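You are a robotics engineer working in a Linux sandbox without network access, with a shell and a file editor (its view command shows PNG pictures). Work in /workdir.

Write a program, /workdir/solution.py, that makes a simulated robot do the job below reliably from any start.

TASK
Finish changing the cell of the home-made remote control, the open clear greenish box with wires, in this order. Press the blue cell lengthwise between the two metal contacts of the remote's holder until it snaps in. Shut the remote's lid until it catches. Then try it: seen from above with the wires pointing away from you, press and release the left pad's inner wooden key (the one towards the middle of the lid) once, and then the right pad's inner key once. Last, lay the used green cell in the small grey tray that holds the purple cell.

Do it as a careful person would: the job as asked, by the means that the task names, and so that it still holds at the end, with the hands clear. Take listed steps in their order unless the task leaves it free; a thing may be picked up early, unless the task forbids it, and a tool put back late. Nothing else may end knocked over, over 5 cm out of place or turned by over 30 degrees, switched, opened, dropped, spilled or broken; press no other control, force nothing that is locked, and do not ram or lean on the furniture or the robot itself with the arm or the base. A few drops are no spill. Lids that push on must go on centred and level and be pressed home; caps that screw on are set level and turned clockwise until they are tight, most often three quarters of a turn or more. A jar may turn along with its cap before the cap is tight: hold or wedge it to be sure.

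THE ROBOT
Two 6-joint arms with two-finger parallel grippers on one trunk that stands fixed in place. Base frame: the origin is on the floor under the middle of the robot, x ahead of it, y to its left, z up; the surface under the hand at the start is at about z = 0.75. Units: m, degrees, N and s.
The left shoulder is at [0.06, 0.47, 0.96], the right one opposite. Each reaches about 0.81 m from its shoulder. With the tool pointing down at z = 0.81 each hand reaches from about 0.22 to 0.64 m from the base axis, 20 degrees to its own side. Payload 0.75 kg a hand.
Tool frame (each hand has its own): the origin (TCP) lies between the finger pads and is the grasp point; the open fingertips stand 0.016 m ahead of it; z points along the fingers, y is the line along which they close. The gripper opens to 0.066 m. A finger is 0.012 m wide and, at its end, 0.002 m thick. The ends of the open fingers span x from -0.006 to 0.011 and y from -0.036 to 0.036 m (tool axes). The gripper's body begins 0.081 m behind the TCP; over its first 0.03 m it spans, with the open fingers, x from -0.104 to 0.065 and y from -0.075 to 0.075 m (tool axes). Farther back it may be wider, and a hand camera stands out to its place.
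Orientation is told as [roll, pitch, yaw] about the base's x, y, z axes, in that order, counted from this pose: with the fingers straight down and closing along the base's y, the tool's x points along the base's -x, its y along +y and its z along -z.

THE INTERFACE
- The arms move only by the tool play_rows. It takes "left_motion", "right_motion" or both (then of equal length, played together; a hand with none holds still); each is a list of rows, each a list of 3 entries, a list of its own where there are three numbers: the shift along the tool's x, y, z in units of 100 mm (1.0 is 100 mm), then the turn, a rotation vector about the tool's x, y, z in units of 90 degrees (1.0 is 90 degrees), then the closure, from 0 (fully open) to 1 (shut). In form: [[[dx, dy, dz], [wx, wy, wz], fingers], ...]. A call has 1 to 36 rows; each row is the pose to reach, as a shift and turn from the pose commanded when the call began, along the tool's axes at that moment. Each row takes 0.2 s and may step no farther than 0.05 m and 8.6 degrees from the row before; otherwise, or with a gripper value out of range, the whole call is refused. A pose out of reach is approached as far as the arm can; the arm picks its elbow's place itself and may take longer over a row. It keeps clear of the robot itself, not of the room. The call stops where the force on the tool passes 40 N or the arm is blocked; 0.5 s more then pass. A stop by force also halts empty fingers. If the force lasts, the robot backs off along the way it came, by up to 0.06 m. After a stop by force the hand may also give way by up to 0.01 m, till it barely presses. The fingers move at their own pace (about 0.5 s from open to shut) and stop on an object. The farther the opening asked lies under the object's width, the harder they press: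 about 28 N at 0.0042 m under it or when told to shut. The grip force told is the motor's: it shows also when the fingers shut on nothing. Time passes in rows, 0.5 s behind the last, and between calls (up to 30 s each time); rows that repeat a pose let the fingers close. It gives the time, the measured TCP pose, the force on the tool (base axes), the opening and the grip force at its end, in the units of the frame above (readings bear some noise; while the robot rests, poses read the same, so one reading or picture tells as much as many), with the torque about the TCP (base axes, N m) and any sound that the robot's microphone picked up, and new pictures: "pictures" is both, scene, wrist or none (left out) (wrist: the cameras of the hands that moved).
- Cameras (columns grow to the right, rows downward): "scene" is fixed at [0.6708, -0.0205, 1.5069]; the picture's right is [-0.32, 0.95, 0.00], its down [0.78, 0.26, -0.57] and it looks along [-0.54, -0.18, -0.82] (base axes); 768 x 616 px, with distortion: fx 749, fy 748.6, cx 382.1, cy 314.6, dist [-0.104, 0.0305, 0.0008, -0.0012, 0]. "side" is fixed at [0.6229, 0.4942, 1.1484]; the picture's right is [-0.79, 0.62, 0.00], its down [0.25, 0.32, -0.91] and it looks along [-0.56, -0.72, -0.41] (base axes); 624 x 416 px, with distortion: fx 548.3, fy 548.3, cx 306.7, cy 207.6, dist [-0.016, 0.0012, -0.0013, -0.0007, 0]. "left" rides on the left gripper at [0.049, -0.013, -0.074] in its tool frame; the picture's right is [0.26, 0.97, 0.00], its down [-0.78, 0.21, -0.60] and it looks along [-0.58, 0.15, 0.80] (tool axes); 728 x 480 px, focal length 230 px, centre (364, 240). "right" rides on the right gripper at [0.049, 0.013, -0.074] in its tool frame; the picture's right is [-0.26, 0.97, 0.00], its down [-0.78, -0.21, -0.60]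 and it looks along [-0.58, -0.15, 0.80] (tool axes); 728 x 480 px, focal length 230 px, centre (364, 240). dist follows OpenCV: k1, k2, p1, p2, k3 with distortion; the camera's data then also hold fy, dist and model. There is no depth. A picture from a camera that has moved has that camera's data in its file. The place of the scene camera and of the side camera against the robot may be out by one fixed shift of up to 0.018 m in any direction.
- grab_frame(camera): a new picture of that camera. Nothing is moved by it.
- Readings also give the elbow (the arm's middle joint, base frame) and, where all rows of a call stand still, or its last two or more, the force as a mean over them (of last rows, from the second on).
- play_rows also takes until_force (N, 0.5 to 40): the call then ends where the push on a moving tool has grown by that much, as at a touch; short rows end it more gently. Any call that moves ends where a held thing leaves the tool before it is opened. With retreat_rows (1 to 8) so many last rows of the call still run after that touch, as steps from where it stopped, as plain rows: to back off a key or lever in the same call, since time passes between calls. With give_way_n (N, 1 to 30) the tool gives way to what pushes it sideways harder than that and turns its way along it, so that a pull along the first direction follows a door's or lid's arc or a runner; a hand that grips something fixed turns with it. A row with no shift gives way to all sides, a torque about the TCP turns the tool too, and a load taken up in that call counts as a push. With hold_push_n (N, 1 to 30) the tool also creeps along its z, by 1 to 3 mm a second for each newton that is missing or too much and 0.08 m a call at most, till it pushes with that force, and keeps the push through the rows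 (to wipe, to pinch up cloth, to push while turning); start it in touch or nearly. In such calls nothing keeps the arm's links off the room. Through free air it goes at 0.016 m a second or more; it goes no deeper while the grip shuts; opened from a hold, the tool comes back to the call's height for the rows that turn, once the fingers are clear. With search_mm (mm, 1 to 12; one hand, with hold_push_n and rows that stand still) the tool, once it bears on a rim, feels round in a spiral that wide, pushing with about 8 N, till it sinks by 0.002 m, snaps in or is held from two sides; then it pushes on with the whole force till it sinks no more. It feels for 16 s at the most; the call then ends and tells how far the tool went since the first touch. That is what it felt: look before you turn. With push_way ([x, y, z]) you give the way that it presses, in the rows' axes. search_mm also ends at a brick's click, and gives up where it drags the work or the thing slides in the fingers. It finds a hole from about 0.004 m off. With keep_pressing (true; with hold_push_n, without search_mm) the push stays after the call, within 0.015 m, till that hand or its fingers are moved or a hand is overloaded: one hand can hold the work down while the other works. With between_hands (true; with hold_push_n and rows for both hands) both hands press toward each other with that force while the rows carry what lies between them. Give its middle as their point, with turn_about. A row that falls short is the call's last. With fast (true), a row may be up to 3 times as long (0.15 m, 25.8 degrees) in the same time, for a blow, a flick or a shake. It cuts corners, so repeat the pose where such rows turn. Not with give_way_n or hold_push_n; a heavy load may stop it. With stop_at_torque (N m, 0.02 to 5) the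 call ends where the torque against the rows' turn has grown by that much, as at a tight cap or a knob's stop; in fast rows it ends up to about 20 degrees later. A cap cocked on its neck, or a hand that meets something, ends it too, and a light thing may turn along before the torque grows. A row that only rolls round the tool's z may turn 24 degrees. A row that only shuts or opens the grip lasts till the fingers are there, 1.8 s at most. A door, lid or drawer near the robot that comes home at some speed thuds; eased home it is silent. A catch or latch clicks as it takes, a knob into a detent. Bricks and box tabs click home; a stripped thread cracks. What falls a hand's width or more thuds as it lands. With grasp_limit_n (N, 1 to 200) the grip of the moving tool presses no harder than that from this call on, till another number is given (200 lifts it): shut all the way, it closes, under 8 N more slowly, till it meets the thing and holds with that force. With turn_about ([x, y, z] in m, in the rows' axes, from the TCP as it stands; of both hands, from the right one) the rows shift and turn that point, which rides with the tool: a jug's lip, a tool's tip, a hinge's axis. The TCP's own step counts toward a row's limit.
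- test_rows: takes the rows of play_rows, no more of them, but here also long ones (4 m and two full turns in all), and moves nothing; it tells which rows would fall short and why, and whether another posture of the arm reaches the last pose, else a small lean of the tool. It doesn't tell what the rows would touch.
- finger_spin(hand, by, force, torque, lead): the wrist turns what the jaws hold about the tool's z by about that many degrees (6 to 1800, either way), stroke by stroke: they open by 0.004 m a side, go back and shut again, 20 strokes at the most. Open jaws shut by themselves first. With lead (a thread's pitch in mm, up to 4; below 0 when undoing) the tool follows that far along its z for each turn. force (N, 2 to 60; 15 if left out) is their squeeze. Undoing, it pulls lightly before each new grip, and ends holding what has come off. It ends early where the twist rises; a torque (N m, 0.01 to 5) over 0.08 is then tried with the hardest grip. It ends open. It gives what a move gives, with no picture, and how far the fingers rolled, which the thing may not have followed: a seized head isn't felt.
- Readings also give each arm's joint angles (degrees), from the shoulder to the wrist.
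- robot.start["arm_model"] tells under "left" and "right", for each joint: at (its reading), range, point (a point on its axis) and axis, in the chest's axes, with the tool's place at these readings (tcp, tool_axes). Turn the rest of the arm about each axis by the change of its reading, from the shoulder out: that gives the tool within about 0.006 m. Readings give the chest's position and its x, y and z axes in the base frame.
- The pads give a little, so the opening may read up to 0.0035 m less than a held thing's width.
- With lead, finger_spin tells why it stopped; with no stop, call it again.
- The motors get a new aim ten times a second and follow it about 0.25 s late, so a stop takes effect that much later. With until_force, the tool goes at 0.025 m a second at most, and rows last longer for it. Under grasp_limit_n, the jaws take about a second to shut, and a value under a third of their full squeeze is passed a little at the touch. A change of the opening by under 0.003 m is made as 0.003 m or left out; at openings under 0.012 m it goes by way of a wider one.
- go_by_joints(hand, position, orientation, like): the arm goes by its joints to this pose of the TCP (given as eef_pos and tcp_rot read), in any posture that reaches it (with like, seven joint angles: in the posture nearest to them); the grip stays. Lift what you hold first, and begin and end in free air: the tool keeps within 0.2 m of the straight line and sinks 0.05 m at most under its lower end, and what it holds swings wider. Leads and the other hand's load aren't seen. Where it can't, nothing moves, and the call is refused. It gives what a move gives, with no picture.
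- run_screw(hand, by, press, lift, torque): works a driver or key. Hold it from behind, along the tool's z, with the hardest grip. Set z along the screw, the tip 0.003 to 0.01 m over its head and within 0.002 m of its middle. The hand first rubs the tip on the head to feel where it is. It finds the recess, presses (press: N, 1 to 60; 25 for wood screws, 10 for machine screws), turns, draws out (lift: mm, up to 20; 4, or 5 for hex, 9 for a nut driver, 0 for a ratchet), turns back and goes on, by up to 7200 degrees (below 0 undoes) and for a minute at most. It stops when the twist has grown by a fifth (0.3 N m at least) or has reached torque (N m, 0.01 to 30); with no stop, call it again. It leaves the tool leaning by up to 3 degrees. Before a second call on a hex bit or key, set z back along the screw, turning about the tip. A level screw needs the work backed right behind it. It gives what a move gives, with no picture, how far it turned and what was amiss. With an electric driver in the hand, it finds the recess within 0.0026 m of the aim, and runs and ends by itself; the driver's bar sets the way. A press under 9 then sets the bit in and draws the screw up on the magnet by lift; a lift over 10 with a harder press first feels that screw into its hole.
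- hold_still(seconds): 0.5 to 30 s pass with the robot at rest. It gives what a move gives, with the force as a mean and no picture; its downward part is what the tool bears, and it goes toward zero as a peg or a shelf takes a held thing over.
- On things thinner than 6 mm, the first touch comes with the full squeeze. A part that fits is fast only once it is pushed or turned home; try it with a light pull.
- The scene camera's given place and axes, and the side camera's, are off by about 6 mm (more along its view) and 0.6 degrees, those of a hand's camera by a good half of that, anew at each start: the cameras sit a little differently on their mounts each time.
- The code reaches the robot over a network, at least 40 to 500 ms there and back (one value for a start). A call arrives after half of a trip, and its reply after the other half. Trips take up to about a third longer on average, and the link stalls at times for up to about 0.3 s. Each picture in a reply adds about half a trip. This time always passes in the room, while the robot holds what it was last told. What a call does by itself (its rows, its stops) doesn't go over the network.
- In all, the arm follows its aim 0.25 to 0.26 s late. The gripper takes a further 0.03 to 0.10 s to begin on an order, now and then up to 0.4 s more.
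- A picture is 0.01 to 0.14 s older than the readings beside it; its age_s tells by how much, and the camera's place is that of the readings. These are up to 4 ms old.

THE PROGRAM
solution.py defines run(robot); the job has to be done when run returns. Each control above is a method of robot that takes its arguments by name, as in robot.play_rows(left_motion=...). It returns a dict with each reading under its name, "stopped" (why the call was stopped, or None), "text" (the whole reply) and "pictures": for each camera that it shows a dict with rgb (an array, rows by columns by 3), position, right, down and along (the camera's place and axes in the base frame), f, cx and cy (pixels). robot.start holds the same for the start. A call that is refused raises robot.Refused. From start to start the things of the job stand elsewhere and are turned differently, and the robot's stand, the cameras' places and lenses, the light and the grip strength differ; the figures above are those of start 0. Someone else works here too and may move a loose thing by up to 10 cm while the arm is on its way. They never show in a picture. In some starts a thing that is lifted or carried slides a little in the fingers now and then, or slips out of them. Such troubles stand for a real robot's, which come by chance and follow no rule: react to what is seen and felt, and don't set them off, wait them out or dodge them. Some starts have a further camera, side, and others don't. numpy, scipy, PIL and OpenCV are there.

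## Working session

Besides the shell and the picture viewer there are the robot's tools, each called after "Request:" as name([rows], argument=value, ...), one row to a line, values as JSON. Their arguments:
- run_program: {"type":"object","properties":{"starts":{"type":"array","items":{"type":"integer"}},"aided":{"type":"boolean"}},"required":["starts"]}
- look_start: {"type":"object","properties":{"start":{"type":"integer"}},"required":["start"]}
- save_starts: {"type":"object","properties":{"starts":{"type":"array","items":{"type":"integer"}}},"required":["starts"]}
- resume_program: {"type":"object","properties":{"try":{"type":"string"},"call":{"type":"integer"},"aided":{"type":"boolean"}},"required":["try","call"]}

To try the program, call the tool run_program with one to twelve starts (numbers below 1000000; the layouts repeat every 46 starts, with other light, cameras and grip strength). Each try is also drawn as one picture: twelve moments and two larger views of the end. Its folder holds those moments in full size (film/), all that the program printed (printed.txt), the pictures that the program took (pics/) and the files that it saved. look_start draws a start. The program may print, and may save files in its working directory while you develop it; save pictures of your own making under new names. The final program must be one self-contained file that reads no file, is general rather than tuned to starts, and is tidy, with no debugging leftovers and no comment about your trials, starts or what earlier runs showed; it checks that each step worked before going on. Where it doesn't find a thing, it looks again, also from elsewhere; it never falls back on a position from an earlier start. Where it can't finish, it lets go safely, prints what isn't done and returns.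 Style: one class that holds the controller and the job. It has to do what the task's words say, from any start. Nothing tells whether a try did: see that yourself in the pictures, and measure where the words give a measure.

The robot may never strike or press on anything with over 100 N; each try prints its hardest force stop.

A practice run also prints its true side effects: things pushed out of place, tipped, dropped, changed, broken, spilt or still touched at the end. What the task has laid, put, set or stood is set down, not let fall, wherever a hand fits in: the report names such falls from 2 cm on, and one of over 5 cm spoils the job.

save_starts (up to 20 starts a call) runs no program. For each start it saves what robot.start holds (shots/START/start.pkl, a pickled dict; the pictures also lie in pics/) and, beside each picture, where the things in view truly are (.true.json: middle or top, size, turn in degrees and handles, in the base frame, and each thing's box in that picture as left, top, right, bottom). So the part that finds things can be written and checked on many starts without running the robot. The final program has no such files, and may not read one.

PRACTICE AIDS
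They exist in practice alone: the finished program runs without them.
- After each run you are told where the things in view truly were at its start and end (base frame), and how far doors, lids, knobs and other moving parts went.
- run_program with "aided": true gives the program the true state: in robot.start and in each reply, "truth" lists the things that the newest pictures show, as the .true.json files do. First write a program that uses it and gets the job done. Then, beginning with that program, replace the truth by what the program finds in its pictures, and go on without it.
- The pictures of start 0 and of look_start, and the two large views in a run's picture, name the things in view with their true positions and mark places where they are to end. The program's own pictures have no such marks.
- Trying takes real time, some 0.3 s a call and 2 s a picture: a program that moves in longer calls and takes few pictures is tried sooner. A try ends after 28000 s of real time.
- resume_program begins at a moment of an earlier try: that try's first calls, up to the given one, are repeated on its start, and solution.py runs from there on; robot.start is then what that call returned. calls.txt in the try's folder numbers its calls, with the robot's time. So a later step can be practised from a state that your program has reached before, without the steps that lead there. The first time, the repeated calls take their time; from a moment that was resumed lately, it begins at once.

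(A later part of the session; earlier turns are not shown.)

Request:
run_program(starts=[668,669,670,671,672,673,674,675,676,677,678,679])

```text
start 668: the program ran to its end; ended at 263 s after 197 calls; force stops 0; side effects: none; picture: runs/086_start668/film.png
truly, at the start (base frame, m): remote control middle [0.404, -0.068, 0.76], turned -155.0 degrees; remote control lid middle [0.379, -0.013, 0.792], turned to 120.2 degrees (shut 0.0, open 125.0); left pad inner key middle [0.391, 0.002, 0.795], slid to -0.0 (shut 0.0, open 0.002); right pad inner key middle [0.354, -0.015, 0.797], slid to -0.0 (shut 0.0, open 0.002); lithium cell middle [0.293, 0.006, 0.757], turned 28.0 degrees; cell tray top [0.39, 0.1, 0.753], turned -90.0 degrees; left pad forward key middle [0.401, 0.014, 0.808], slid to -0.0 (shut 0.0, open 0.002); left pad outer key middle [0.416, 0.014, 0.797], slid to -0.0 (shut 0.0, open 0.002); lithium cell middle [0.414, 0.1, 0.761], turned -89.0 degrees; cell tray middle [0.39, 0.1, 0.757], turned -90.0 degrees; right pad forward key middle [0.34, -0.014, 0.809], slid to -0.0 (shut 0.0, open 0.002); left pad reverse key middle [0.407, 0.002, 0.785], slid to -0.0 (shut 0.0, open 0.002); right pad outer key middle [0.332, -0.025, 0.796], slid to -0.0 (shut 0.0, open 0.002); craft stick middle [0.49, 0.185, 0.751], turned -87.0 degrees; right pad reverse key middle [0.347, -0.026, 0.785], slid to -0.0 (shut 0.0, open 0.002); lithium cell middle [0.35, -0.17, 0.757], turned -90.0 degrees
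truly, at the end (base frame, m): remote control middle [0.408, -0.077, 0.76], turned -154.0 degrees; remote control lid middle [0.408, -0.075, 0.77], turned to -0.0 degrees (shut 0.0, open 125.0); left pad inner key middle [0.427, -0.073, 0.775], slid to -0.0 (shut 0.0, open 0.002); right pad inner key middle [0.391, -0.093, 0.775], slid to -0.0 (shut 0.0, open 0.002); lithium cell middle [0.389, 0.1, 0.761], turned 90.0 degrees; cell tray top [0.39, 0.1, 0.753], turned -90.0 degrees; spare motor middle [0.435, -0.41, 0.758], turned -30.0 degrees; craft stick offcut middle [0.425, 0.5, 0.751], turned -18.0 degrees; spare motor middle [0.44, -0.51, 0.758], turned -110.0 degrees; craft stick offcut middle [0.425, 0.302, 0.751], turned 10.0 degrees; solder coil middle [0.49, -0.44, 0.754], turned -90.0 degrees; cardboard plate middle [0.5, 0.39, 0.751], turned -86.0 degrees; blue and red wire middle [0.419, -0.224, 0.753]; green and black wire middle [0.421, -0.225, 0.753]; craft stick middle [0.49, 0.266, 0.751], turned -82.0 degrees; cardboard plate middle [0.5, 0.57, 0.751], turned -97.0 degrees
truly, parts that move: remote control lid turns from 0 (shut) to 125 (open) degrees: 120.2 at the start, -0 to 122.1 on the way, -0 at the end; left pad inner key slides from 0 (shut) to 2 (open) mm: -0 at the start, -0 to 1.5 on the way, -0 at the end; right pad inner key slides from 0 (shut) to 2 (open) mm: -0 at the start, -0 to 1.5 on the way, -0 at the end; left pad forward key slides from 0 (shut) to 2 (open) mm: -0 at the start, -0 to -0 on the way, -0 at the end; left pad outer key slides from 0 (shut) to 2 (open) mm: -0 at the start, -0 to -0 on the way, -0 at the end; right pad forward key slides from 0 (shut) to 2 (open) mm: -0 at the start, -0 to -0 on the way, -0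 at the end; left pad reverse key slides from 0 (shut) to 2 (open) mm: -0 at the start, -0 to -0 on the way, -0 at the end; right pad outer key slides from 0 (shut) to 2 (open) mm: -0 at the start, -0 to -0 on the way, -0 at the end
The job is done.

start 669: the program ran to its end; ended at 1508 s after 1353 calls; force stops 0; side effects: none; picture: runs/086_start669/film.png
truly, at the start (base frame, m): remote control middle [0.565, 0.044, 0.76], turned -57.0 degrees; remote control lid middle [0.513, 0.012, 0.792], turned to 120.2 degrees (shut 0.0, open 125.0); left pad inner key middle [0.497, 0.022, 0.795], slid to -0.0 (shut 0.0, open 0.002); right pad inner key middle [0.519, -0.012, 0.797], slid to -0.0 (shut 0.0, open 0.002); lithium cell middle [0.296, 0.055, 0.757], turned 142.0 degrees; cell tray top [0.39, 0.1, 0.753], turned -90.0 degrees; lithium cell middle [0.35, -0.17, 0.757], turned -90.0 degrees; lithium cell middle [0.414, 0.1, 0.761], turned -89.0 degrees; cell tray middle [0.39, 0.1, 0.757], turned -90.0 degrees; left pad forward key middle [0.484, 0.03, 0.808], slid to -0.0 (shut 0.0, open 0.002); left pad outer key middle [0.482, 0.045, 0.797], slid to -0.0 (shut 0.0, open 0.002); right pad forward key middle [0.52, -0.027, 0.809], slid to -0.0 (shut 0.0, open 0.002); left pad reverse key middle [0.495, 0.038, 0.785], slid to -0.0 (shut 0.0, open 0.002); right pad outer key middle [0.532, -0.033, 0.796], slid to -0.0 (shut 0.0, open 0.002); right pad reverse key middle [0.531, -0.018, 0.785], slid to -0.0 (shut 0.0, open 0.002); craft stick middle [0.49, 0.185, 0.751], turned -87.0 degrees
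truly, at the end (base frame, m): remote control middle [0.581, 0.027, 0.76], turned -60.0 degrees; remote control lid middle [0.526, -0.004, 0.79], turned to 124.9 degrees (shut 0.0, open 125.0); left pad inner key middle [0.51, 0.007, 0.793], slid to -0.0 (shut 0.0, open 0.002); right pad inner key middle [0.53, -0.028, 0.794], slid to -0.0 (shut 0.0, open 0.002); lithium cell middle [0.296, 0.055, 0.757], turned 142.0 degrees; cell tray top [0.39, 0.1, 0.753], turned -90.0 degrees; spare motor middle [0.435, -0.41, 0.758], turned -30.0 degrees; spare motor middle [0.44, -0.51, 0.758], turned -110.0 degrees; craft stick offcut middle [0.425, 0.5, 0.751], turned -18.0 degrees; craft stick offcut middle [0.425, 0.302, 0.751], turned 10.0 degrees; solder coil middle [0.49, -0.44, 0.754], turned -90.0 degrees; cardboard plate middle [0.5, 0.39, 0.751], turned -86.0 degrees; craft stick middle [0.49, 0.266, 0.751], turned -82.0 degrees; cardboard plate middle [0.5, 0.57, 0.751], turned -97.0 degrees; brass tip cleaner middle [0.575, -0.415, 0.761], turned -90.0 degrees; craft stick middle [0.504, 0.239, 0.751], turned -87.0 degrees
truly, parts that move: remote control lid turns from 0 (shut) to 125 (open) degrees: 120.2 at the start, 120.2 to 125 on the way, 124.9 at the end; left pad inner key slides from 0 (shut) to 2 (open) mm: -0 at the start, -0 to -0 on the way, -0 at the end; right pad inner key slides from 0 (shut) to 2 (open) mm: -0 at the start, -0 to -0 on the way, -0 at the end; left pad forward key slides from 0 (shut) to 2 (open) mm: -0 at the start, -0 to -0 on the way, -0 at the end; left pad outer key slides from 0 (shut) to 2 (open) mm: -0 at the start, -0 to -0 on the way, -0 at the end; right pad forward key slides from 0 (shut) to 2 (open) mm: -0 at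 the start, -0 to -0 on the way, -0 at the end; left pad reverse key slides from 0 (shut) to 2 (open) mm: -0 at the start, -0 to -0 on the way, -0 at the end; right pad outer key slides from 0 (shut) to 2 (open) mm: -0 at the start, -0 to -0 on the way, -0 at the end
Setback: the blue cell did not go between the contacts.
Setback: the blue cell sits too high in the fingers to be let go.
Setback: the blue cell did not go between the contacts.
Setback: the blue cell has slid in the fingers.
Setback: the blue cell did not go between the contacts.
Setback: the hand did not settle at the remote.
Setback: the blue cell did not go between the contacts.
Setback: the blue cell did not go between the contacts.
Setback: the blue cell lies askew on the holder.
Setback: the blue cell lies askew on the holder.
Setback: the hand did not settle at the remote.
Setback: the blue cell has slid in the fingers.
Not done: press the blue cell into the holder; shut the lid; press the left pad's inner key; press the right pad's inner key; lay the green cell in the tray.

start 670: the program ran to its end; ended at 273 s after 173 calls; force stops 0; side effects: none; picture: runs/086_start670/film.png
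truly, at the start (base frame, m): remote control middle [0.43, -0.091, 0.76], turned -75.0 degrees; remote control lid middle [0.371, -0.106, 0.792], turned to 120.2 degrees (shut 0.0, open 125.0); left pad inner key middle [0.359, -0.091, 0.795], slid to -0.0 (shut 0.0, open 0.002); right pad inner key middle [0.368, -0.131, 0.797], slid to -0.0 (shut 0.0, open 0.002); lithium cell middle [0.303, 0.047, 0.757], turned 63.0 degrees; cell tray top [0.39, 0.1, 0.753], turned -90.0 degrees; left pad outer key middle [0.351, -0.064, 0.797], slid to -0.0 (shut 0.0, open 0.002); left pad forward key middle [0.348, -0.08, 0.808], slid to -0.0 (shut 0.0, open 0.002); lithium cell middle [0.414, 0.1, 0.761], turned -89.0 degrees; cell tray middle [0.39, 0.1, 0.757], turned -90.0 degrees; left pad reverse key middle [0.361, -0.076, 0.785], slid to -0.0 (shut 0.0, open 0.002); right pad forward key middle [0.365, -0.145, 0.809], slid to -0.0 (shut 0.0, open 0.002); right pad outer key middle [0.375, -0.154, 0.796], slid to -0.0 (shut 0.0, open 0.002); right pad reverse key middle [0.378, -0.14, 0.785], slid to -0.0 (shut 0.0, open 0.002); lithium cell middle [0.35, -0.17, 0.757], turned -90.0 degrees; craft stick middle [0.49, 0.185, 0.751], turned -87.0 degrees
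truly, at the end (base frame, m): remote control middle [0.432, -0.101, 0.76], turned -74.0 degrees; remote control lid middle [0.43, -0.1, 0.77], turned to -0.0 degrees (shut 0.0, open 125.0); left pad inner key middle [0.432, -0.082, 0.775], slid to -0.0 (shut 0.0, open 0.002); right pad inner key middle [0.444, -0.12, 0.775], slid to -0.0 (shut 0.0, open 0.002); lithium cell middle [0.391, 0.098, 0.761], turned -90.0 degrees; cell tray top [0.39, 0.1, 0.753], turned -90.0 degrees; spare motor middle [0.435, -0.41, 0.758], turned -30.0 degrees; craft stick offcut middle [0.425, 0.5, 0.751], turned -18.0 degrees; spare motor middle [0.44, -0.51, 0.758], turned -110.0 degrees; craft stick offcut middle [0.425, 0.302, 0.751], turned 10.0 degrees; solder coil middle [0.49, -0.44, 0.754], turned -90.0 degrees; cardboard plate middle [0.5, 0.39, 0.751], turned -86.0 degrees; craft stick middle [0.49, 0.266, 0.751], turned -82.0 degrees; cardboard plate middle [0.5, 0.57, 0.751], turned -97.0 degrees; brass tip cleaner middle [0.575, -0.415, 0.761], turned -90.0 degrees; craft stick middle [0.504, 0.239, 0.751], turned -87.0 degrees
truly, parts that move: remote control lid turns from 0 (shut) to 125 (open) degrees: 120.2 at the start, -0 to 120.2 on the way, -0 at the end; left pad inner key slides from 0 (shut) to 2 (open) mm: -0 at the start, -0 to 1.5 on the way, -0 at the end; right pad inner key slides from 0 (shut) to 2 (open) mm: -0 at the start, -0 to 1.5 on the way, -0 at the end; left pad outer key slides from 0 (shut) to 2 (open) mm: -0 at the start, -0 to -0 on the way, -0 at the end; left pad forward key slides from 0 (shut) to 2 (open) mm: -0 at the start, -0 to -0 on the way, -0 at the end; left pad reverse key slides from 0 (shut) to 2 (open) mm: -0 at the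 start, -0 to -0 on the way, -0 at the end; right pad forward key slides from 0 (shut) to 2 (open) mm: -0 at the start, -0 to 0.4 on the way, -0 at the end; right pad outer key slides from 0 (shut) to 2 (open) mm: -0 at the start, -0 to -0 on the way, -0 at the end
The job is done.

start 671: the program ran to its end; ended at 282 s after 193 calls; force stops 0; side effects: none; picture: runs/086_start671/film.png
truly, at the start (base frame, m): remote control middle [0.519, 0.062, 0.76], turned -80.0 degrees; remote control lid middle [0.459, 0.052, 0.792], turned to 120.2 degrees (shut 0.0, open 125.0); left pad inner key middle [0.448, 0.068, 0.795], slid to -0.0 (shut 0.0, open 0.002); right pad inner key middle [0.454, 0.028, 0.797], slid to -0.0 (shut 0.0, open 0.002); lithium cell middle [0.304, 0.046, 0.757], turned 173.0 degrees; cell tray top [0.39, 0.1, 0.753], turned -90.0 degrees; right pad forward key middle [0.45, 0.015, 0.809], slid to -0.0 (shut 0.0, open 0.002); left pad forward key middle [0.439, 0.08, 0.808], slid to -0.0 (shut 0.0, open 0.002); lithium cell middle [0.35, -0.17, 0.757], turned -90.0 degrees; right pad outer key middle [0.459, 0.004, 0.796], slid to -0.0 (shut 0.0, open 0.002); left pad outer key middle [0.442, 0.096, 0.797], slid to -0.0 (shut 0.0, open 0.002); right pad reverse key middle [0.463, 0.018, 0.785], slid to -0.0 (shut 0.0, open 0.002); left pad reverse key middle [0.452, 0.083, 0.785], slid to -0.0 (shut 0.0, open 0.002); lithium cell middle [0.414, 0.1, 0.761], turned -89.0 degrees; cell tray middle [0.39, 0.1, 0.757], turned -90.0 degrees; craft stick middle [0.49, 0.185, 0.751], turned -87.0 degrees
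truly, at the end (base frame, m): remote control middle [0.523, 0.071, 0.76], turned -79.0 degrees; remote control lid middle [0.521, 0.072, 0.77], turned to -0.0 degrees (shut 0.0, open 125.0); left pad inner key middle [0.524, 0.091, 0.775], slid to -0.0 (shut 0.0, open 0.002); right pad inner key middle [0.534, 0.051, 0.775], slid to -0.0 (shut 0.0, open 0.002); lithium cell middle [0.387, 0.098, 0.761], turned 92.0 degrees; cell tray top [0.39, 0.1, 0.753], turned -90.0 degrees; spare motor middle [0.435, -0.41, 0.758], turned -30.0 degrees; craft stick offcut middle [0.425, 0.5, 0.751], turned -18.0 degrees; spare motor middle [0.44, -0.51, 0.758], turned -110.0 degrees; craft stick offcut middle [0.425, 0.302, 0.751], turned 10.0 degrees; wire snippet middle [0.46, -0.379, 0.751], turned -70.0 degrees; solder coil middle [0.49, -0.44, 0.754], turned -90.0 degrees; cardboard plate middle [0.5, 0.39, 0.751], turned -86.0 degrees; craft stick middle [0.49, 0.266, 0.751], turned -82.0 degrees; cardboard plate middle [0.5, 0.57, 0.751], turned -97.0 degrees; brass tip cleaner middle [0.575, -0.415, 0.761], turned -90.0 degrees
truly, parts that move: remote control lid turns from 0 (shut) to 125 (open) degrees: 120.2 at the start, -0 to 121.5 on the way, -0 at the end; left pad inner key slides from 0 (shut) to 2 (open) mm: -0 at the start, -0 to 1.5 on the way, -0 at the end; right pad inner key slides from 0 (shut) to 2 (open) mm: -0 at the start, -0 to 1.5 on the way, -0 at the end; right pad forward key slides from 0 (shut) to 2 (open) mm: -0 at the start, -0 to -0 on the way, -0 at the end; left pad forward key slides from 0 (shut) to 2 (open) mm: -0 at the start, -0 to -0 on the way, -0 at the end; right pad outer key slides from 0 (shut) to 2 (open) mm: -0 at the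 start, -0 to -0 on the way, -0 at the end; left pad outer key slides from 0 (shut) to 2 (open) mm: -0 at the start, -0 to -0 on the way, -0 at the end; right pad reverse key slides from 0 (shut) to 2 (open) mm: -0 at the start, -0 to -0 on the way, -0 at the end
The job is done.

start 672: the program ran to its end; ended at 340 s after 198 calls; force stops 0; side effects: none; picture: runs/086_start672/film.png
truly, at the start (base frame, m): remote control middle [0.599, 0.108, 0.76], turned -125.0 degrees; remote control lid middle [0.549, 0.144, 0.792], turned to 120.2 degrees (shut 0.0, open 125.0); left pad inner key middle [0.553, 0.163, 0.795], slid to -0.0 (shut 0.0, open 0.002); right pad inner key middle [0.529, 0.13, 0.797], slid to -0.0 (shut 0.0, open 0.002); lithium cell middle [0.343, 0.08, 0.757], turned -51.0 degrees; cell tray top [0.44, 0.15, 0.753], turned -90.0 degrees; craft stick offcut middle [0.475, 0.352, 0.751], turned 10.0 degrees; craft stick middle [0.54, 0.316, 0.751], turned -82.0 degrees; cardboard plate middle [0.55, 0.44, 0.751], turned -86.0 degrees; craft stick middle [0.554, 0.289, 0.751], turned -87.0 degrees; craft stick middle [0.547, 0.262, 0.751], turned -80.0 degrees; craft stick offcut middle [0.615, 0.345, 0.751], turned -50.0 degrees; left pad forward key middle [0.555, 0.178, 0.808], slid to -0.0 (shut 0.0, open 0.002); craft stick middle [0.54, 0.235, 0.751], turned -87.0 degrees; craft stick offcut middle [0.628, 0.372, 0.751], turned -155.0 degrees; left pad outer key middle [0.568, 0.186, 0.797], slid to -0.0 (shut 0.0, open 0.002)
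truly, at the end (base frame, m): remote control middle [0.588, 0.104, 0.76], turned -123.0 degrees; remote control lid middle [0.588, 0.106, 0.77], turned to -0.0 degrees (shut 0.0, open 125.0); left pad inner key middle [0.603, 0.117, 0.775], slid to -0.0 (shut 0.0, open 0.002); right pad inner key middle [0.582, 0.082, 0.775], slid to -0.0 (shut 0.0, open 0.002); lithium cell middle [0.44, 0.149, 0.761], turned 90.0 degrees; cell tray top [0.44, 0.15, 0.753], turned -90.0 degrees; craft stick offcut middle [0.475, 0.352, 0.751], turned 10.0 degrees; spare motor middle [0.49, -0.46, 0.758], turned -110.0 degrees; spare motor middle [0.485, -0.36, 0.758], turned -30.0 degrees; craft stick offcut middle [0.475, 0.55, 0.751], turned -18.0 degrees; solder coil middle [0.54, -0.39, 0.754], turned -90.0 degrees; cardboard plate middle [0.55, 0.44, 0.751], turned -86.0 degrees; craft stick middle [0.54, 0.316, 0.751], turned -82.0 degrees; pliers middle [0.505, -0.632, 0.756], turned -78.0 degrees; craft stick middle [0.554, 0.289, 0.751], turned -87.0 degrees; craft stick middle [0.547, 0.262, 0.751], turned -80.0 degrees
truly, parts that move: remote control lid turns from 0 (shut) to 125 (open) degrees: 120.2 at the start, -0 to 123.1 on the way, -0 at the end; left pad inner key slides from 0 (shut) to 2 (open) mm: -0 at the start, -0 to 1.5 on the way, -0 at the end; right pad inner key slides from 0 (shut) to 2 (open) mm: -0 at the start, -0 to 1.5 on the way, -0 at the end; left pad forward key slides from 0 (shut) to 2 (open) mm: -0 at the start, -0 to -0 on the way, -0 at the end; left pad outer key slides from 0 (shut) to 2 (open) mm: -0 at the start, -0 to -0 on the way, -0 at the end; right pad forward key slides from 0 (shut) to 2 (open) mm: -0 at the start, -0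 to -0 on the way, -0 at the end; left pad reverse key slides from 0 (shut) to 2 (open) mm: -0 at the start, -0 to -0 on the way, -0 at the end; right pad outer key slides from 0 (shut) to 2 (open) mm: -0 at the start, -0 to -0 on the way, -0 at the end
The job is done.

start 673: the program ran to its end; ended at 488 s after 317 calls; force stops 0; side effects: none; picture: runs/086_start673/film.png
truly, at the start (base frame, m): remote control middle [0.57, 0.032, 0.76], turned -38.0 degrees; remote control lid middle [0.532, -0.016, 0.792], turned to 120.2 degrees (shut 0.0, open 125.0); left pad inner key middle [0.513, -0.011, 0.795], slid to -0.0 (shut 0.0, open 0.002); right pad inner key middle [0.545, -0.037, 0.797], slid to -0.0 (shut 0.0, open 0.002); lithium cell middle [0.303, 0.083, 0.757], turned 120.0 degrees; cell tray top [0.39, 0.1, 0.753], turned -90.0 degrees; lithium cell middle [0.35, -0.17, 0.757], turned -90.0 degrees; cell tray middle [0.39, 0.1, 0.757], turned -90.0 degrees; lithium cell middle [0.414, 0.1, 0.761], turned -89.0 degrees; left pad outer key middle [0.491, 0.005, 0.797], slid to -0.0 (shut 0.0, open 0.002); left pad forward key middle [0.498, -0.009, 0.808], slid to -0.0 (shut 0.0, open 0.002); craft stick middle [0.49, 0.185, 0.751], turned -87.0 degrees; craft stick middle [0.497, 0.212, 0.751], turned -80.0 degrees; left pad reverse key middle [0.506, 0.002, 0.785], slid to -0.0 (shut 0.0, open 0.002); craft stick offcut middle [0.425, 0.302, 0.751], turned 10.0 degrees; right pad forward key middle [0.551, -0.05, 0.809], slid to -0.0 (shut 0.0, open 0.002)
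truly, at the end (base frame, m): remote control middle [0.541, 0.074, 0.76], turned -58.0 degrees; remote control lid middle [0.539, 0.074, 0.77], turned to -0.0 degrees (shut 0.0, open 125.0); left pad inner key middle [0.535, 0.093, 0.775], slid to -0.0 (shut 0.0, open 0.002); right pad inner key middle [0.558, 0.059, 0.775], slid to -0.0 (shut 0.0, open 0.002); lithium cell middle [0.388, 0.103, 0.761], turned 90.0 degrees; cell tray top [0.39, 0.1, 0.753], turned -90.0 degrees; spare motor middle [0.435, -0.41, 0.758], turned -30.0 degrees; craft stick offcut middle [0.425, 0.5, 0.751], turned -18.0 degrees; spare motor middle [0.44, -0.51, 0.758], turned -110.0 degrees; craft stick offcut middle [0.425, 0.302, 0.751], turned 10.0 degrees; solder coil middle [0.49, -0.44, 0.754], turned -90.0 degrees; cardboard plate middle [0.5, 0.39, 0.751], turned -86.0 degrees; craft stick middle [0.49, 0.266, 0.751], turned -82.0 degrees; cardboard plate middle [0.5, 0.57, 0.751], turned -97.0 degrees; brass tip cleaner middle [0.575, -0.415, 0.761], turned -90.0 degrees; craft stick middle [0.504, 0.239, 0.751], turned -87.0 degrees
truly, parts that move: remote control lid turns from 0 (shut) to 125 (open) degrees: 120.2 at the start, -0 to 125 on the way, -0 at the end; left pad inner key slides from 0 (shut) to 2 (open) mm: -0 at the start, -0 to 1.5 on the way, -0 at the end; right pad inner key slides from 0 (shut) to 2 (open) mm: -0 at the start, -0 to 1.5 on the way, -0 at the end; left pad outer key slides from 0 (shut) to 2 (open) mm: -0 at the start, -0 to -0 on the way, -0 at the end; left pad forward key slides from 0 (shut) to 2 (open) mm: -0 at the start, -0 to -0 on the way, -0 at the end; left pad reverse key slides from 0 (shut) to 2 (open) mm: -0 at the start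, -0 to -0 on the way, -0 at the end; right pad forward key slides from 0 (shut) to 2 (open) mm: -0 at the start, -0 to -0 on the way, -0 at the end; right pad outer key slides from 0 (shut) to 2 (open) mm: -0 at the start, -0 to -0 on the way, -0 at the end
Setback: the blue cell sits too high in the fingers to be let go.
Setback: the green cell has moved.
The job is done.

start 674: the program ran to its end; ended at 295 s after 176 calls; force stops 0; side effects: none; picture: runs/086_start674/film.png
truly, at the start (base frame, m): remote control middle [0.432, -0.137, 0.761], turned 68.0 degrees; remote control lid middle [0.49, -0.161, 0.791], turned to 121.6 degrees (shut 0.0, open 125.0); left pad inner key middle [0.491, -0.18, 0.793], slid to -0.0 (shut 0.0, open 0.002); right pad inner key middle [0.507, -0.143, 0.795], slid to -0.0 (shut 0.0, open 0.002); lithium cell middle [0.306, -0.049, 0.757], turned 20.0 degrees; cell tray top [0.39, 0.05, 0.753], turned -90.0 degrees; lithium cell middle [0.35, -0.22, 0.757], turned -90.0 degrees; left pad forward key middle [0.493, -0.196, 0.805], slid to -0.0 (shut 0.0, open 0.002); left pad outer key middle [0.481, -0.206, 0.795], slid to -0.0 (shut 0.0, open 0.002); left pad reverse key middle [0.479, -0.191, 0.783], slid to -0.0 (shut 0.0, open 0.002); right pad forward key middle [0.518, -0.134, 0.806], slid to -0.0 (shut 0.0, open 0.002); far small motor flag middle [0.354, -0.093, 0.758], turned to 0.0 degrees (shut 0.0, open 360.0); far small motor middle [0.349, -0.091, 0.758], turned -113.0 degrees; lithium cell middle [0.414, 0.05, 0.761], turned -89.0 degrees; cell tray middle [0.39, 0.05, 0.757], turned -90.0 degrees; right pad reverse key middle [0.504, -0.129, 0.783], slid to -0.0 (shut 0.0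, open 0.002)
truly, at the end (base frame, m): remote control middle [0.429, -0.143, 0.76], turned 61.0 degrees; remote control lid middle [0.43, -0.144, 0.77], turned to -0.0 degrees (shut 0.0, open 125.0); left pad inner key middle [0.415, -0.157, 0.775], slid to -0.0 (shut 0.0, open 0.002); right pad inner key middle [0.434, -0.12, 0.775], slid to -0.0 (shut 0.0, open 0.002); lithium cell middle [0.388, 0.05, 0.761], turned -91.0 degrees; cell tray top [0.39, 0.05, 0.753], turned -90.0 degrees; craft stick offcut middle [0.425, 0.45, 0.751], turned -18.0 degrees; spare motor middle [0.435, -0.46, 0.758], turned -30.0 degrees; spare motor middle [0.44, -0.56, 0.758], turned -110.0 degrees; solder coil middle [0.49, -0.49, 0.754], turned -90.0 degrees; craft stick offcut middle [0.425, 0.252, 0.751], turned 10.0 degrees; cardboard plate middle [0.5, 0.34, 0.751], turned -86.0 degrees; cardboard plate middle [0.5, 0.52, 0.751], turned -97.0 degrees; left pad outer key middle [0.401, -0.18, 0.775], slid to -0.0 (shut 0.0, open 0.002); left pad reverse key middle [0.42, -0.175, 0.775], slid to -0.0 (shut 0.0, open 0.002); left pad forward key middle [0.396, -0.161, 0.775], slid to -0.0 (shut 0.0, open 0.002)
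truly, parts that move: remote control lid turns from 0 (shut) to 125 (open) degrees: 121.6 at the start, -0 to 125 on the way, -0 at the end; left pad inner key slides from 0 (shut) to 2 (open) mm: -0 at the start, -0 to 1.5 on the way, -0 at the end; right pad inner key slides from 0 (shut) to 2 (open) mm: -0 at the start, -0 to 1.5 on the way, -0 at the end; left pad forward key slides from 0 (shut) to 2 (open) mm: -0 at the start, -0 to -0 on the way, -0 at the end; left pad outer key slides from 0 (shut) to 2 (open) mm: -0 at the start, -0 to -0 on the way, -0 at the end; left pad reverse key slides from 0 (shut) to 2 (open) mm: -0 at the start, -0 to -0 on the way, -0 at the end; right pad forward key slides from 0 (shut) to 2 (open) mm: -0 at the start, -0 to -0 on the way, -0 at the end; far small motor flag turns from 0 (shut) to 360 (open) degrees: 0 at the start, 0 to 67486.8 on the way, 67486.8 at the end
The job is done.

start 675: the program ran to its end; ended at 327 s after 217 calls; force stops 0; side effects: none; picture: runs/086_start675/film.png
truly, at the start (base frame, m): remote control middle [0.465, -0.027, 0.76], turned 110.0 degrees; remote control lid middle [0.523, -0.007, 0.792], turned to 121.1 degrees (shut 0.0, open 125.0); left pad inner key middle [0.537, -0.02, 0.795], slid to -0.0 (shut 0.0, open 0.002); right pad inner key middle [0.523, 0.018, 0.796], slid to -0.0 (shut 0.0, open 0.002); lithium cell middle [0.302, 0.051, 0.757], turned -80.0 degrees; cell tray top [0.39, 0.1, 0.753], turned -90.0 degrees; lithium cell middle [0.35, -0.17, 0.757], turned -90.0 degrees; cell tray middle [0.39, 0.1, 0.757], turned -90.0 degrees; lithium cell middle [0.414, 0.1, 0.761], turned -89.0 degrees; green and black wire middle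 [0.456, -0.057, 0.772]; blue and red wire middle [0.468, -0.064, 0.77]; far small motor middle [0.374, -0.047, 0.758], turned -72.0 degrees; far small motor flag middle [0.379, -0.046, 0.758], turned to -0.0 degrees (shut 0.0, open 360.0); near gear motor flag middle [0.503, -0.108, 0.755], turned to 0.0 degrees (shut 0.0, open 360.0); far gear motor middle [0.359, -0.032, 0.755], turned -81.0 degrees; far gear motor flag middle [0.381, -0.028, 0.755], turned to -0.0 degrees (shut 0.0, open 360.0)
truly, at the end (base frame, m): remote control middle [0.468, -0.073, 0.76], turned 119.0 degrees; remote control lid middle [0.47, -0.073, 0.77], turned to -0.0 degrees (shut 0.0, open 125.0); left pad inner key middle [0.472, -0.092, 0.775], slid to -0.0 (shut 0.0, open 0.002); right pad inner key middle [0.451, -0.057, 0.775], slid to -0.0 (shut 0.0, open 0.002); lithium cell middle [0.391, 0.1, 0.761], turned 90.0 degrees; cell tray top [0.39, 0.1, 0.753], turned -90.0 degrees; spare motor middle [0.435, -0.41, 0.758], turned -30.0 degrees; craft stick offcut middle [0.425, 0.5, 0.751], turned -18.0 degrees; spare motor middle [0.44, -0.51, 0.758], turned -110.0 degrees; craft stick offcut middle [0.425, 0.302, 0.751], turned 10.0 degrees; solder coil middle [0.49, -0.44, 0.754], turned -90.0 degrees; cardboard plate middle [0.5, 0.39, 0.751], turned -86.0 degrees; craft stick middle [0.49, 0.266, 0.751], turned -82.0 degrees; cardboard plate middle [0.5, 0.57, 0.751], turned -97.0 degrees; brass tip cleaner middle [0.575, -0.415, 0.761], turned -90.0 degrees; craft stick middle [0.504, 0.239, 0.751], turned -87.0 degrees
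truly, parts that move: remote control lid turns from 0 (shut) to 125 (open) degrees: 121.1 at the start, -0 to 125 on the way, -0 at the end; left pad inner key slides from 0 (shut) to 2 (open) mm: -0 at the start, -0 to 1.5 on the way, -0 at the end; right pad inner key slides from 0 (shut) to 2 (open) mm: -0 at the start, -0 to 1.5 on the way, -0 at the end; far small motor flag turns from 0 (shut) to 360 (open) degrees: -0 at the start, -0 to 49494.9 on the way, 49494.9 at the end; near gear motor flag turns from 0 (shut) to 360 (open) degrees: 0 at the start, 0 to 0 on the way, -0 at the end; far gear motor flag turns from 0 (shut) to 360 (open) degrees: -0 at the start, -0 to -0 on the way, -0 at the end; test button slides from 0 (shut) to 2 (open) mm: -0 at the start, -0 to -0 on the way, -0 at the end; left pad forward key slides from 0 (shut) to 2 (open) mm: -0 at the start, -0 to -0 on the way, -0 at the end
The job is done.

start 676: the program ran to its end; ended at 225 s after 154 calls; force stops 0; side effects: none; picture: runs/086_start676/film.png
truly, at the start (base frame, m): remote control middle [0.435, -0.034, 0.76], turned -126.0 degrees; remote control lid middle [0.386, 0.003, 0.792], turned to 120.2 degrees (shut 0.0, open 125.0); left pad inner key middle [0.39, 0.021, 0.795], slid to -0.0 (shut 0.0, open 0.002); right pad inner key middle [0.366, -0.011, 0.797], slid to -0.0 (shut 0.0, open 0.002); lithium cell middle [0.29, 0.106, 0.757], turned -118.0 degrees; cell tray top [0.39, 0.15, 0.753], turned -90.0 degrees; right pad forward key middle [0.353, -0.017, 0.809], slid to -0.0 (shut 0.0, open 0.002); right pad outer key middle [0.351, -0.031, 0.796], slid to -0.0 (shut 0.0, open 0.002); lithium cell middle [0.414, 0.15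, 0.761], turned -89.0 degrees; cell tray middle [0.39, 0.15, 0.757], turned -90.0 degrees; right pad reverse key middle [0.364, -0.025, 0.785], slid to -0.0 (shut 0.0, open 0.002); craft stick middle [0.49, 0.235, 0.751], turned -87.0 degrees; left pad forward key middle [0.392, 0.036, 0.808], slid to -0.0 (shut 0.0, open 0.002); left pad outer key middle [0.406, 0.044, 0.797], slid to -0.0 (shut 0.0, open 0.002); craft stick middle [0.497, 0.262, 0.751], turned -80.0 degrees; craft stick middle [0.504, 0.289, 0.751], turned -87.0 degrees
truly, at the end (base frame, m): remote control middle [0.438, -0.039, 0.76], turned -125.0 degrees; remote control lid middle [0.437, -0.037, 0.77], turned to -0.0 degrees (shut 0.0, open 125.0); left pad inner key middle [0.453, -0.027, 0.775], slid to -0.0 (shut 0.0, open 0.002); right pad inner key middle [0.431, -0.061, 0.775], slid to -0.0 (shut 0.0, open 0.002); lithium cell middle [0.387, 0.148, 0.761], turned -91.0 degrees; cell tray top [0.391, 0.15, 0.753], turned -90.0 degrees; spare motor middle [0.44, -0.46, 0.758], turned -110.0 degrees; spare motor middle [0.435, -0.36, 0.758], turned -30.0 degrees; craft stick offcut middle [0.425, 0.352, 0.751], turned 10.0 degrees; craft stick offcut middle [0.425, 0.55, 0.751], turned -18.0 degrees; solder coil middle [0.49, -0.39, 0.754], turned -90.0 degrees; cardboard plate middle [0.5, 0.44, 0.751], turned -86.0 degrees; craft stick middle [0.49, 0.316, 0.751], turned -82.0 degrees; craft stick middle [0.504, 0.289, 0.751], turned -87.0 degrees; pliers middle [0.454, -0.632, 0.756], turned -78.0 degrees; craft stick middle [0.497, 0.262, 0.751], turned -80.0 degrees
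truly, parts that move: remote control lid turns from 0 (shut) to 125 (open) degrees: 120.2 at the start, -0 to 123.4 on the way, -0 at the end; left pad inner key slides from 0 (shut) to 2 (open) mm: -0 at the start, -0 to 1.5 on the way, -0 at the end; right pad inner key slides from 0 (shut) to 2 (open) mm: -0 at the start, -0 to 1.5 on the way, -0 at the end; right pad forward key slides from 0 (shut) to 2 (open) mm: -0 at the start, -0 to -0 on the way, -0 at the end; right pad outer key slides from 0 (shut) to 2 (open) mm: -0 at the start, -0 to -0 on the way, -0 at the end; right pad reverse key slides from 0 (shut) to 2 (open) mm: -0 at the start, -0 to -0 on the way, -0 at the end; left pad forward key slides from 0 (shut) to 2 (open) mm: -0 at the start, -0 to -0 on the way, -0 at the end; left pad outer key slides from 0 (shut) to 2 (open) mm: -0 at the start, -0 to -0 on the way, -0 at the end
The job is done.

start 677: the program ran to its end; ended at 250 s after 189 calls; force stops 0; side effects: none; picture: runs/086_start677/film.png
truly, at the start (base frame, m): remote control middle [0.502, 0.052, 0.76], turned -139.0 degrees; remote control lid middle [0.462, 0.099, 0.792], turned to 120.2 degrees (shut 0.0, open 125.0); left pad inner key middle [0.471, 0.116, 0.795], slid to -0.0 (shut 0.0, open 0.002); right pad inner key middle [0.44, 0.09, 0.797], slid to -0.0 (shut 0.0, open 0.002); lithium cell middle [0.312, 0.03, 0.757], turned 28.0 degrees; cell tray top [0.39, 0.1, 0.753], turned -90.0 degrees; lithium cell middle [0.35, -0.17, 0.757], turned -90.0 degrees; near gear motor flag middle [0.444, -0.031, 0.755], turned to 0.0 degrees (shut 0.0, open 360.0); near gear motor middle [0.463, -0.042, 0.755], turned 61.0 degrees; near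 small motor middle [0.476, -0.026, 0.758], turned 43.0 degrees; near small motor flag middle [0.472, -0.022, 0.758], turned to -0.0 degrees (shut 0.0, open 360.0); left pad forward key middle [0.476, 0.13, 0.808], slid to -0.0 (shut 0.0, open 0.002); craft stick offcut middle [0.425, 0.302, 0.751], turned 10.0 degrees; right pad outer key middle [0.421, 0.074, 0.796], slid to -0.0 (shut 0.0, open 0.002); left pad outer key middle [0.491, 0.135, 0.797], slid to -0.0 (shut 0.0, open 0.002); craft stick middle [0.49, 0.266, 0.751], turned -82.0 degrees
truly, at the end (base frame, m): remote control middle [0.495, 0.05, 0.76], turned -138.0 degrees; remote control lid middle [0.495, 0.052, 0.77], turned to -0.0 degrees (shut 0.0, open 125.0); left pad inner key middle [0.512, 0.059, 0.775], slid to -0.0 (shut 0.0, open 0.002); right pad inner key middle [0.483, 0.03, 0.775], slid to -0.0 (shut 0.0, open 0.002); lithium cell middle [0.388, 0.099, 0.761], turned 89.0 degrees; cell tray top [0.389, 0.101, 0.753], turned -90.0 degrees; spare motor middle [0.435, -0.41, 0.758], turned -30.0 degrees; craft stick offcut middle [0.425, 0.5, 0.751], turned -18.0 degrees; spare motor middle [0.44, -0.51, 0.758], turned -110.0 degrees; craft stick offcut middle [0.425, 0.302, 0.751], turned 10.0 degrees; solder coil middle [0.49, -0.44, 0.754], turned -90.0 degrees; cardboard plate middle [0.5, 0.39, 0.751], turned -86.0 degrees; craft stick middle [0.49, 0.266, 0.751], turned -82.0 degrees; cardboard plate middle [0.5, 0.57, 0.751], turned -97.0 degrees; craft stick middle [0.504, 0.239, 0.751], turned -87.0 degrees; brass tip cleaner middle [0.575, -0.415, 0.761], turned -90.0 degrees
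truly, parts that move: remote control lid turns from 0 (shut) to 125 (open) degrees: 120.2 at the start, -0 to 122.2 on the way, -0 at the end; left pad inner key slides from 0 (shut) to 2 (open) mm: -0 at the start, -0 to 1.5 on the way, -0 at the end; right pad inner key slides from 0 (shut) to 2 (open) mm: -0 at the start, -0 to 1.5 on the way, -0 at the end; near gear motor flag turns from 0 (shut) to 360 (open) degrees: 0 at the start, 0 to 0 on the way, 0 at the end; near small motor flag turns from 0 (shut) to 360 (open) degrees: -0 at the start, -0 to 46765.8 on the way, 46765.8 at the end; left pad forward key slides from 0 (shut) to 2 (open) mm: -0 at the start, -0 to -0 on the way, -0 at the end; right pad outer key slides from 0 (shut) to 2 (open) mm: -0 at the start, -0 to -0 on the way, -0 at the end; left pad outer key slides from 0 (shut) to 2 (open) mm: -0 at the start, -0 to -0 on the way, -0 at the end
The job is done.

start 678: the program ran to its end; ended at 285 s after 176 calls; force stops 0; side effects: none; picture: runs/086_start678/film.png
truly, at the start (base frame, m): remote control middle [0.453, -0.006, 0.761], turned -19.0 degrees; remote control lid middle [0.431, -0.065, 0.791], turned to 120.8 degrees (shut 0.0, open 125.0); left pad inner key middle [0.412, -0.066, 0.794], slid to -0.0 (shut 0.0, open 0.002); right pad inner key middle [0.45, -0.081, 0.795], slid to -0.0 (shut 0.0, open 0.002); lithium cell middle [0.292, 0.056, 0.757], turned -129.0 degrees; cell tray top [0.39, 0.1, 0.753], turned -90.0 degrees; left pad forward key middle [0.397, -0.069, 0.806], slid to -0.0 (shut 0.0, open 0.002); left pad outer key middle [0.385, -0.058, 0.795], slid to -0.0 (shut 0.0, open 0.002); right pad forward key middle [0.459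, -0.092, 0.807], slid to -0.0 (shut 0.0, open 0.002); left pad reverse key middle [0.401, -0.055, 0.783], slid to -0.0 (shut 0.0, open 0.002); lithium cell middle [0.35, -0.17, 0.757], turned -90.0 degrees; right pad outer key middle [0.473, -0.089, 0.795], slid to -0.0 (shut 0.0, open 0.002); right pad reverse key middle [0.463, -0.077, 0.784], slid to -0.0 (shut 0.0, open 0.002); lithium cell middle [0.414, 0.1, 0.761], turned -89.0 degrees; cell tray middle [0.39, 0.1, 0.757], turned -90.0 degrees; far small motor middle [0.494, 0.078, 0.758], turned 159.0 degrees
truly, at the end (base frame, m): remote control middle [0.44, 0.002, 0.76], turned -21.0 degrees; remote control lid middle [0.439, 0.001, 0.77], turned to -0.0 degrees (shut 0.0, open 125.0); left pad inner key middle [0.425, 0.013, 0.775], slid to -0.0 (shut 0.0, open 0.002); right pad inner key middle [0.463, 0.0, 0.775], slid to -0.0 (shut 0.0, open 0.002); lithium cell middle [0.387, 0.098, 0.761], turned 90.0 degrees; cell tray top [0.39, 0.1, 0.753], turned -90.0 degrees; spare motor middle [0.435, -0.41, 0.758], turned -30.0 degrees; wire snippet middle [0.415, -0.469, 0.751], turned -20.0 degrees; craft stick offcut middle [0.425, 0.5, 0.751], turned -18.0 degrees; spare motor middle [0.44, -0.51, 0.758], turned -110.0 degrees; wire snippet middle [0.46, -0.379, 0.751], turned -70.0 degrees; craft stick offcut middle [0.425, 0.302, 0.751], turned 10.0 degrees; solder coil middle [0.49, -0.44, 0.754], turned -90.0 degrees; cardboard plate middle [0.5, 0.39, 0.751], turned -86.0 degrees; craft stick middle [0.49, 0.266, 0.751], turned -82.0 degrees; cardboard plate middle [0.5, 0.57, 0.751], turned -97.0 degrees
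truly, parts that move: remote control lid turns from 0 (shut) to 125 (open) degrees: 120.8 at the start, -0 to 124.4 on the way, -0 at the end; left pad inner key slides from 0 (shut) to 2 (open) mm: -0 at the start, -0 to 1.5 on the way, -0 at the end; right pad inner key slides from 0 (shut) to 2 (open) mm: -0 at the start, -0 to 1.5 on the way, -0 at the end; left pad forward key slides from 0 (shut) to 2 (open) mm: -0 at the start, -0 to -0 on the way, -0 at the end; left pad outer key slides from 0 (shut) to 2 (open) mm: -0 at the start, -0 to -0 on the way, -0 at the end; right pad forward key slides from 0 (shut) to 2 (open) mm: -0 at the start, -0 to -0 on the way, -0 at the end; left pad reverse key slides from 0 (shut) to 2 (open) mm: -0 at the start, -0 to -0 on the way, -0 at the end; right pad outer key slides from 0 (shut) to 2 (open) mm: -0 at the start, -0 to -0 on the way, -0 at the end
The job is done.

start 679: the program ran to its end; ended at 287 s after 213 calls; force stops 3, the hardest at 40 N; side effects: none; picture: runs/086_start679/film.png
truly, at the start (base frame, m): remote control middle [0.487, -0.105, 0.76], turned 161.0 degrees; remote control lid middle [0.509, -0.047, 0.792], turned to 120.3 degrees (shut 0.0, open 125.0); left pad inner key middle [0.528, -0.046, 0.795], slid to -0.0 (shut 0.0, open 0.002); right pad inner key middle [0.49, -0.032, 0.797], slid to -0.0 (shut 0.0, open 0.002); lithium cell middle [0.36, 0.0, 0.757], turned -55.0 degrees; cell tray top [0.44, 0.05, 0.753], turned -90.0 degrees; right pad forward key middle [0.48, -0.021, 0.809], slid to -0.0 (shut 0.0, open 0.002); right pad outer key middle [0.466, -0.024, 0.796], slid to -0.0 (shut 0.0, open 0.002); lithium cell middle [0.464, 0.05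, 0.761], turned -89.0 degrees; cell tray middle [0.44, 0.05, 0.757], turned -90.0 degrees; right pad reverse key middle [0.476, -0.034, 0.785], slid to -0.0 (shut 0.0, open 0.002); left pad forward key middle [0.543, -0.043, 0.808], slid to -0.0 (shut 0.0, open 0.002); green and black wire middle [0.447, -0.24, 0.758]; blue and red wire middle [0.448, -0.24, 0.757]; craft stick middle [0.54, 0.135, 0.751], turned -87.0 degrees; left pad outer key middle [0.554, -0.054, 0.797], slid to -0.0 (shut 0.0, open 0.002)
truly, at the end (base frame, m): remote control middle [0.468, -0.126, 0.76], turned 162.0 degrees; remote control lid middle [0.47, -0.125, 0.77], turned to -0.0 degrees (shut 0.0, open 125.0); left pad inner key middle [0.484, -0.137, 0.775], slid to -0.0 (shut 0.0, open 0.002); right pad inner key middle [0.445, -0.126, 0.775], slid to -0.0 (shut 0.0, open 0.002); lithium cell middle [0.436, 0.048, 0.761], turned 90.0 degrees; cell tray top [0.44, 0.05, 0.753], turned -90.0 degrees; craft stick offcut middle [0.475, 0.45, 0.751], turned -18.0 degrees; spare motor middle [0.485, -0.46, 0.758], turned -30.0 degrees; green and black wire middle [0.435, -0.253, 0.757]; blue and red wire middle [0.436, -0.252, 0.757]; spare motor middle [0.49, -0.56, 0.758], turned -110.0 degrees; craft stick offcut middle [0.475, 0.252, 0.751], turned 10.0 degrees; far small motor middle [0.453, -0.223, 0.759], turned -73.0 degrees; blue and red wire middle [0.436, -0.209, 0.753]; green and black wire middle [0.436, -0.207, 0.754]; solder coil middle [0.54, -0.49, 0.754], turned -90.0 degrees
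truly, parts that move: remote control lid turns from 0 (shut) to 125 (open) degrees: 120.3 at the start, -0 to 124.2 on the way, -0 at the end; left pad inner key slides from 0 (shut) to 2 (open) mm: -0 at the start, -0 to 1.5 on the way, -0 at the end; right pad inner key slides from 0 (shut) to 2 (open) mm: -0 at the start, -0 to 1.5 on the way, -0 at the end; right pad forward key slides from 0 (shut) to 2 (open) mm: -0 at the start, -0 to -0 on the way, -0 at the end; right pad outer key slides from 0 (shut) to 2 (open) mm: -0 at the start, -0 to -0 on the way, -0 at the end; right pad reverse key slides from 0 (shut) to 2 (open) mm: -0 at the start, -0 to -0 on the way, -0 at the end; left pad forward key slides from 0 (shut) to 2 (open) mm: -0 at the start, -0 to -0 on the way, -0 at the end; left pad outer key slides from 0 (shut) to 2 (open) mm: -0 at the start, -0 to -0 on the way, -0 at the end
Setback: the remote is not where it was.
Setback: the blue cell is not where it was.
Setback: the right arm was stopped (stopped in row 4 (right hand): the force on the tool passed its limit at 40 N (the readings are from after the stop); the commanded pose is now the measured one).
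The job is done.
```

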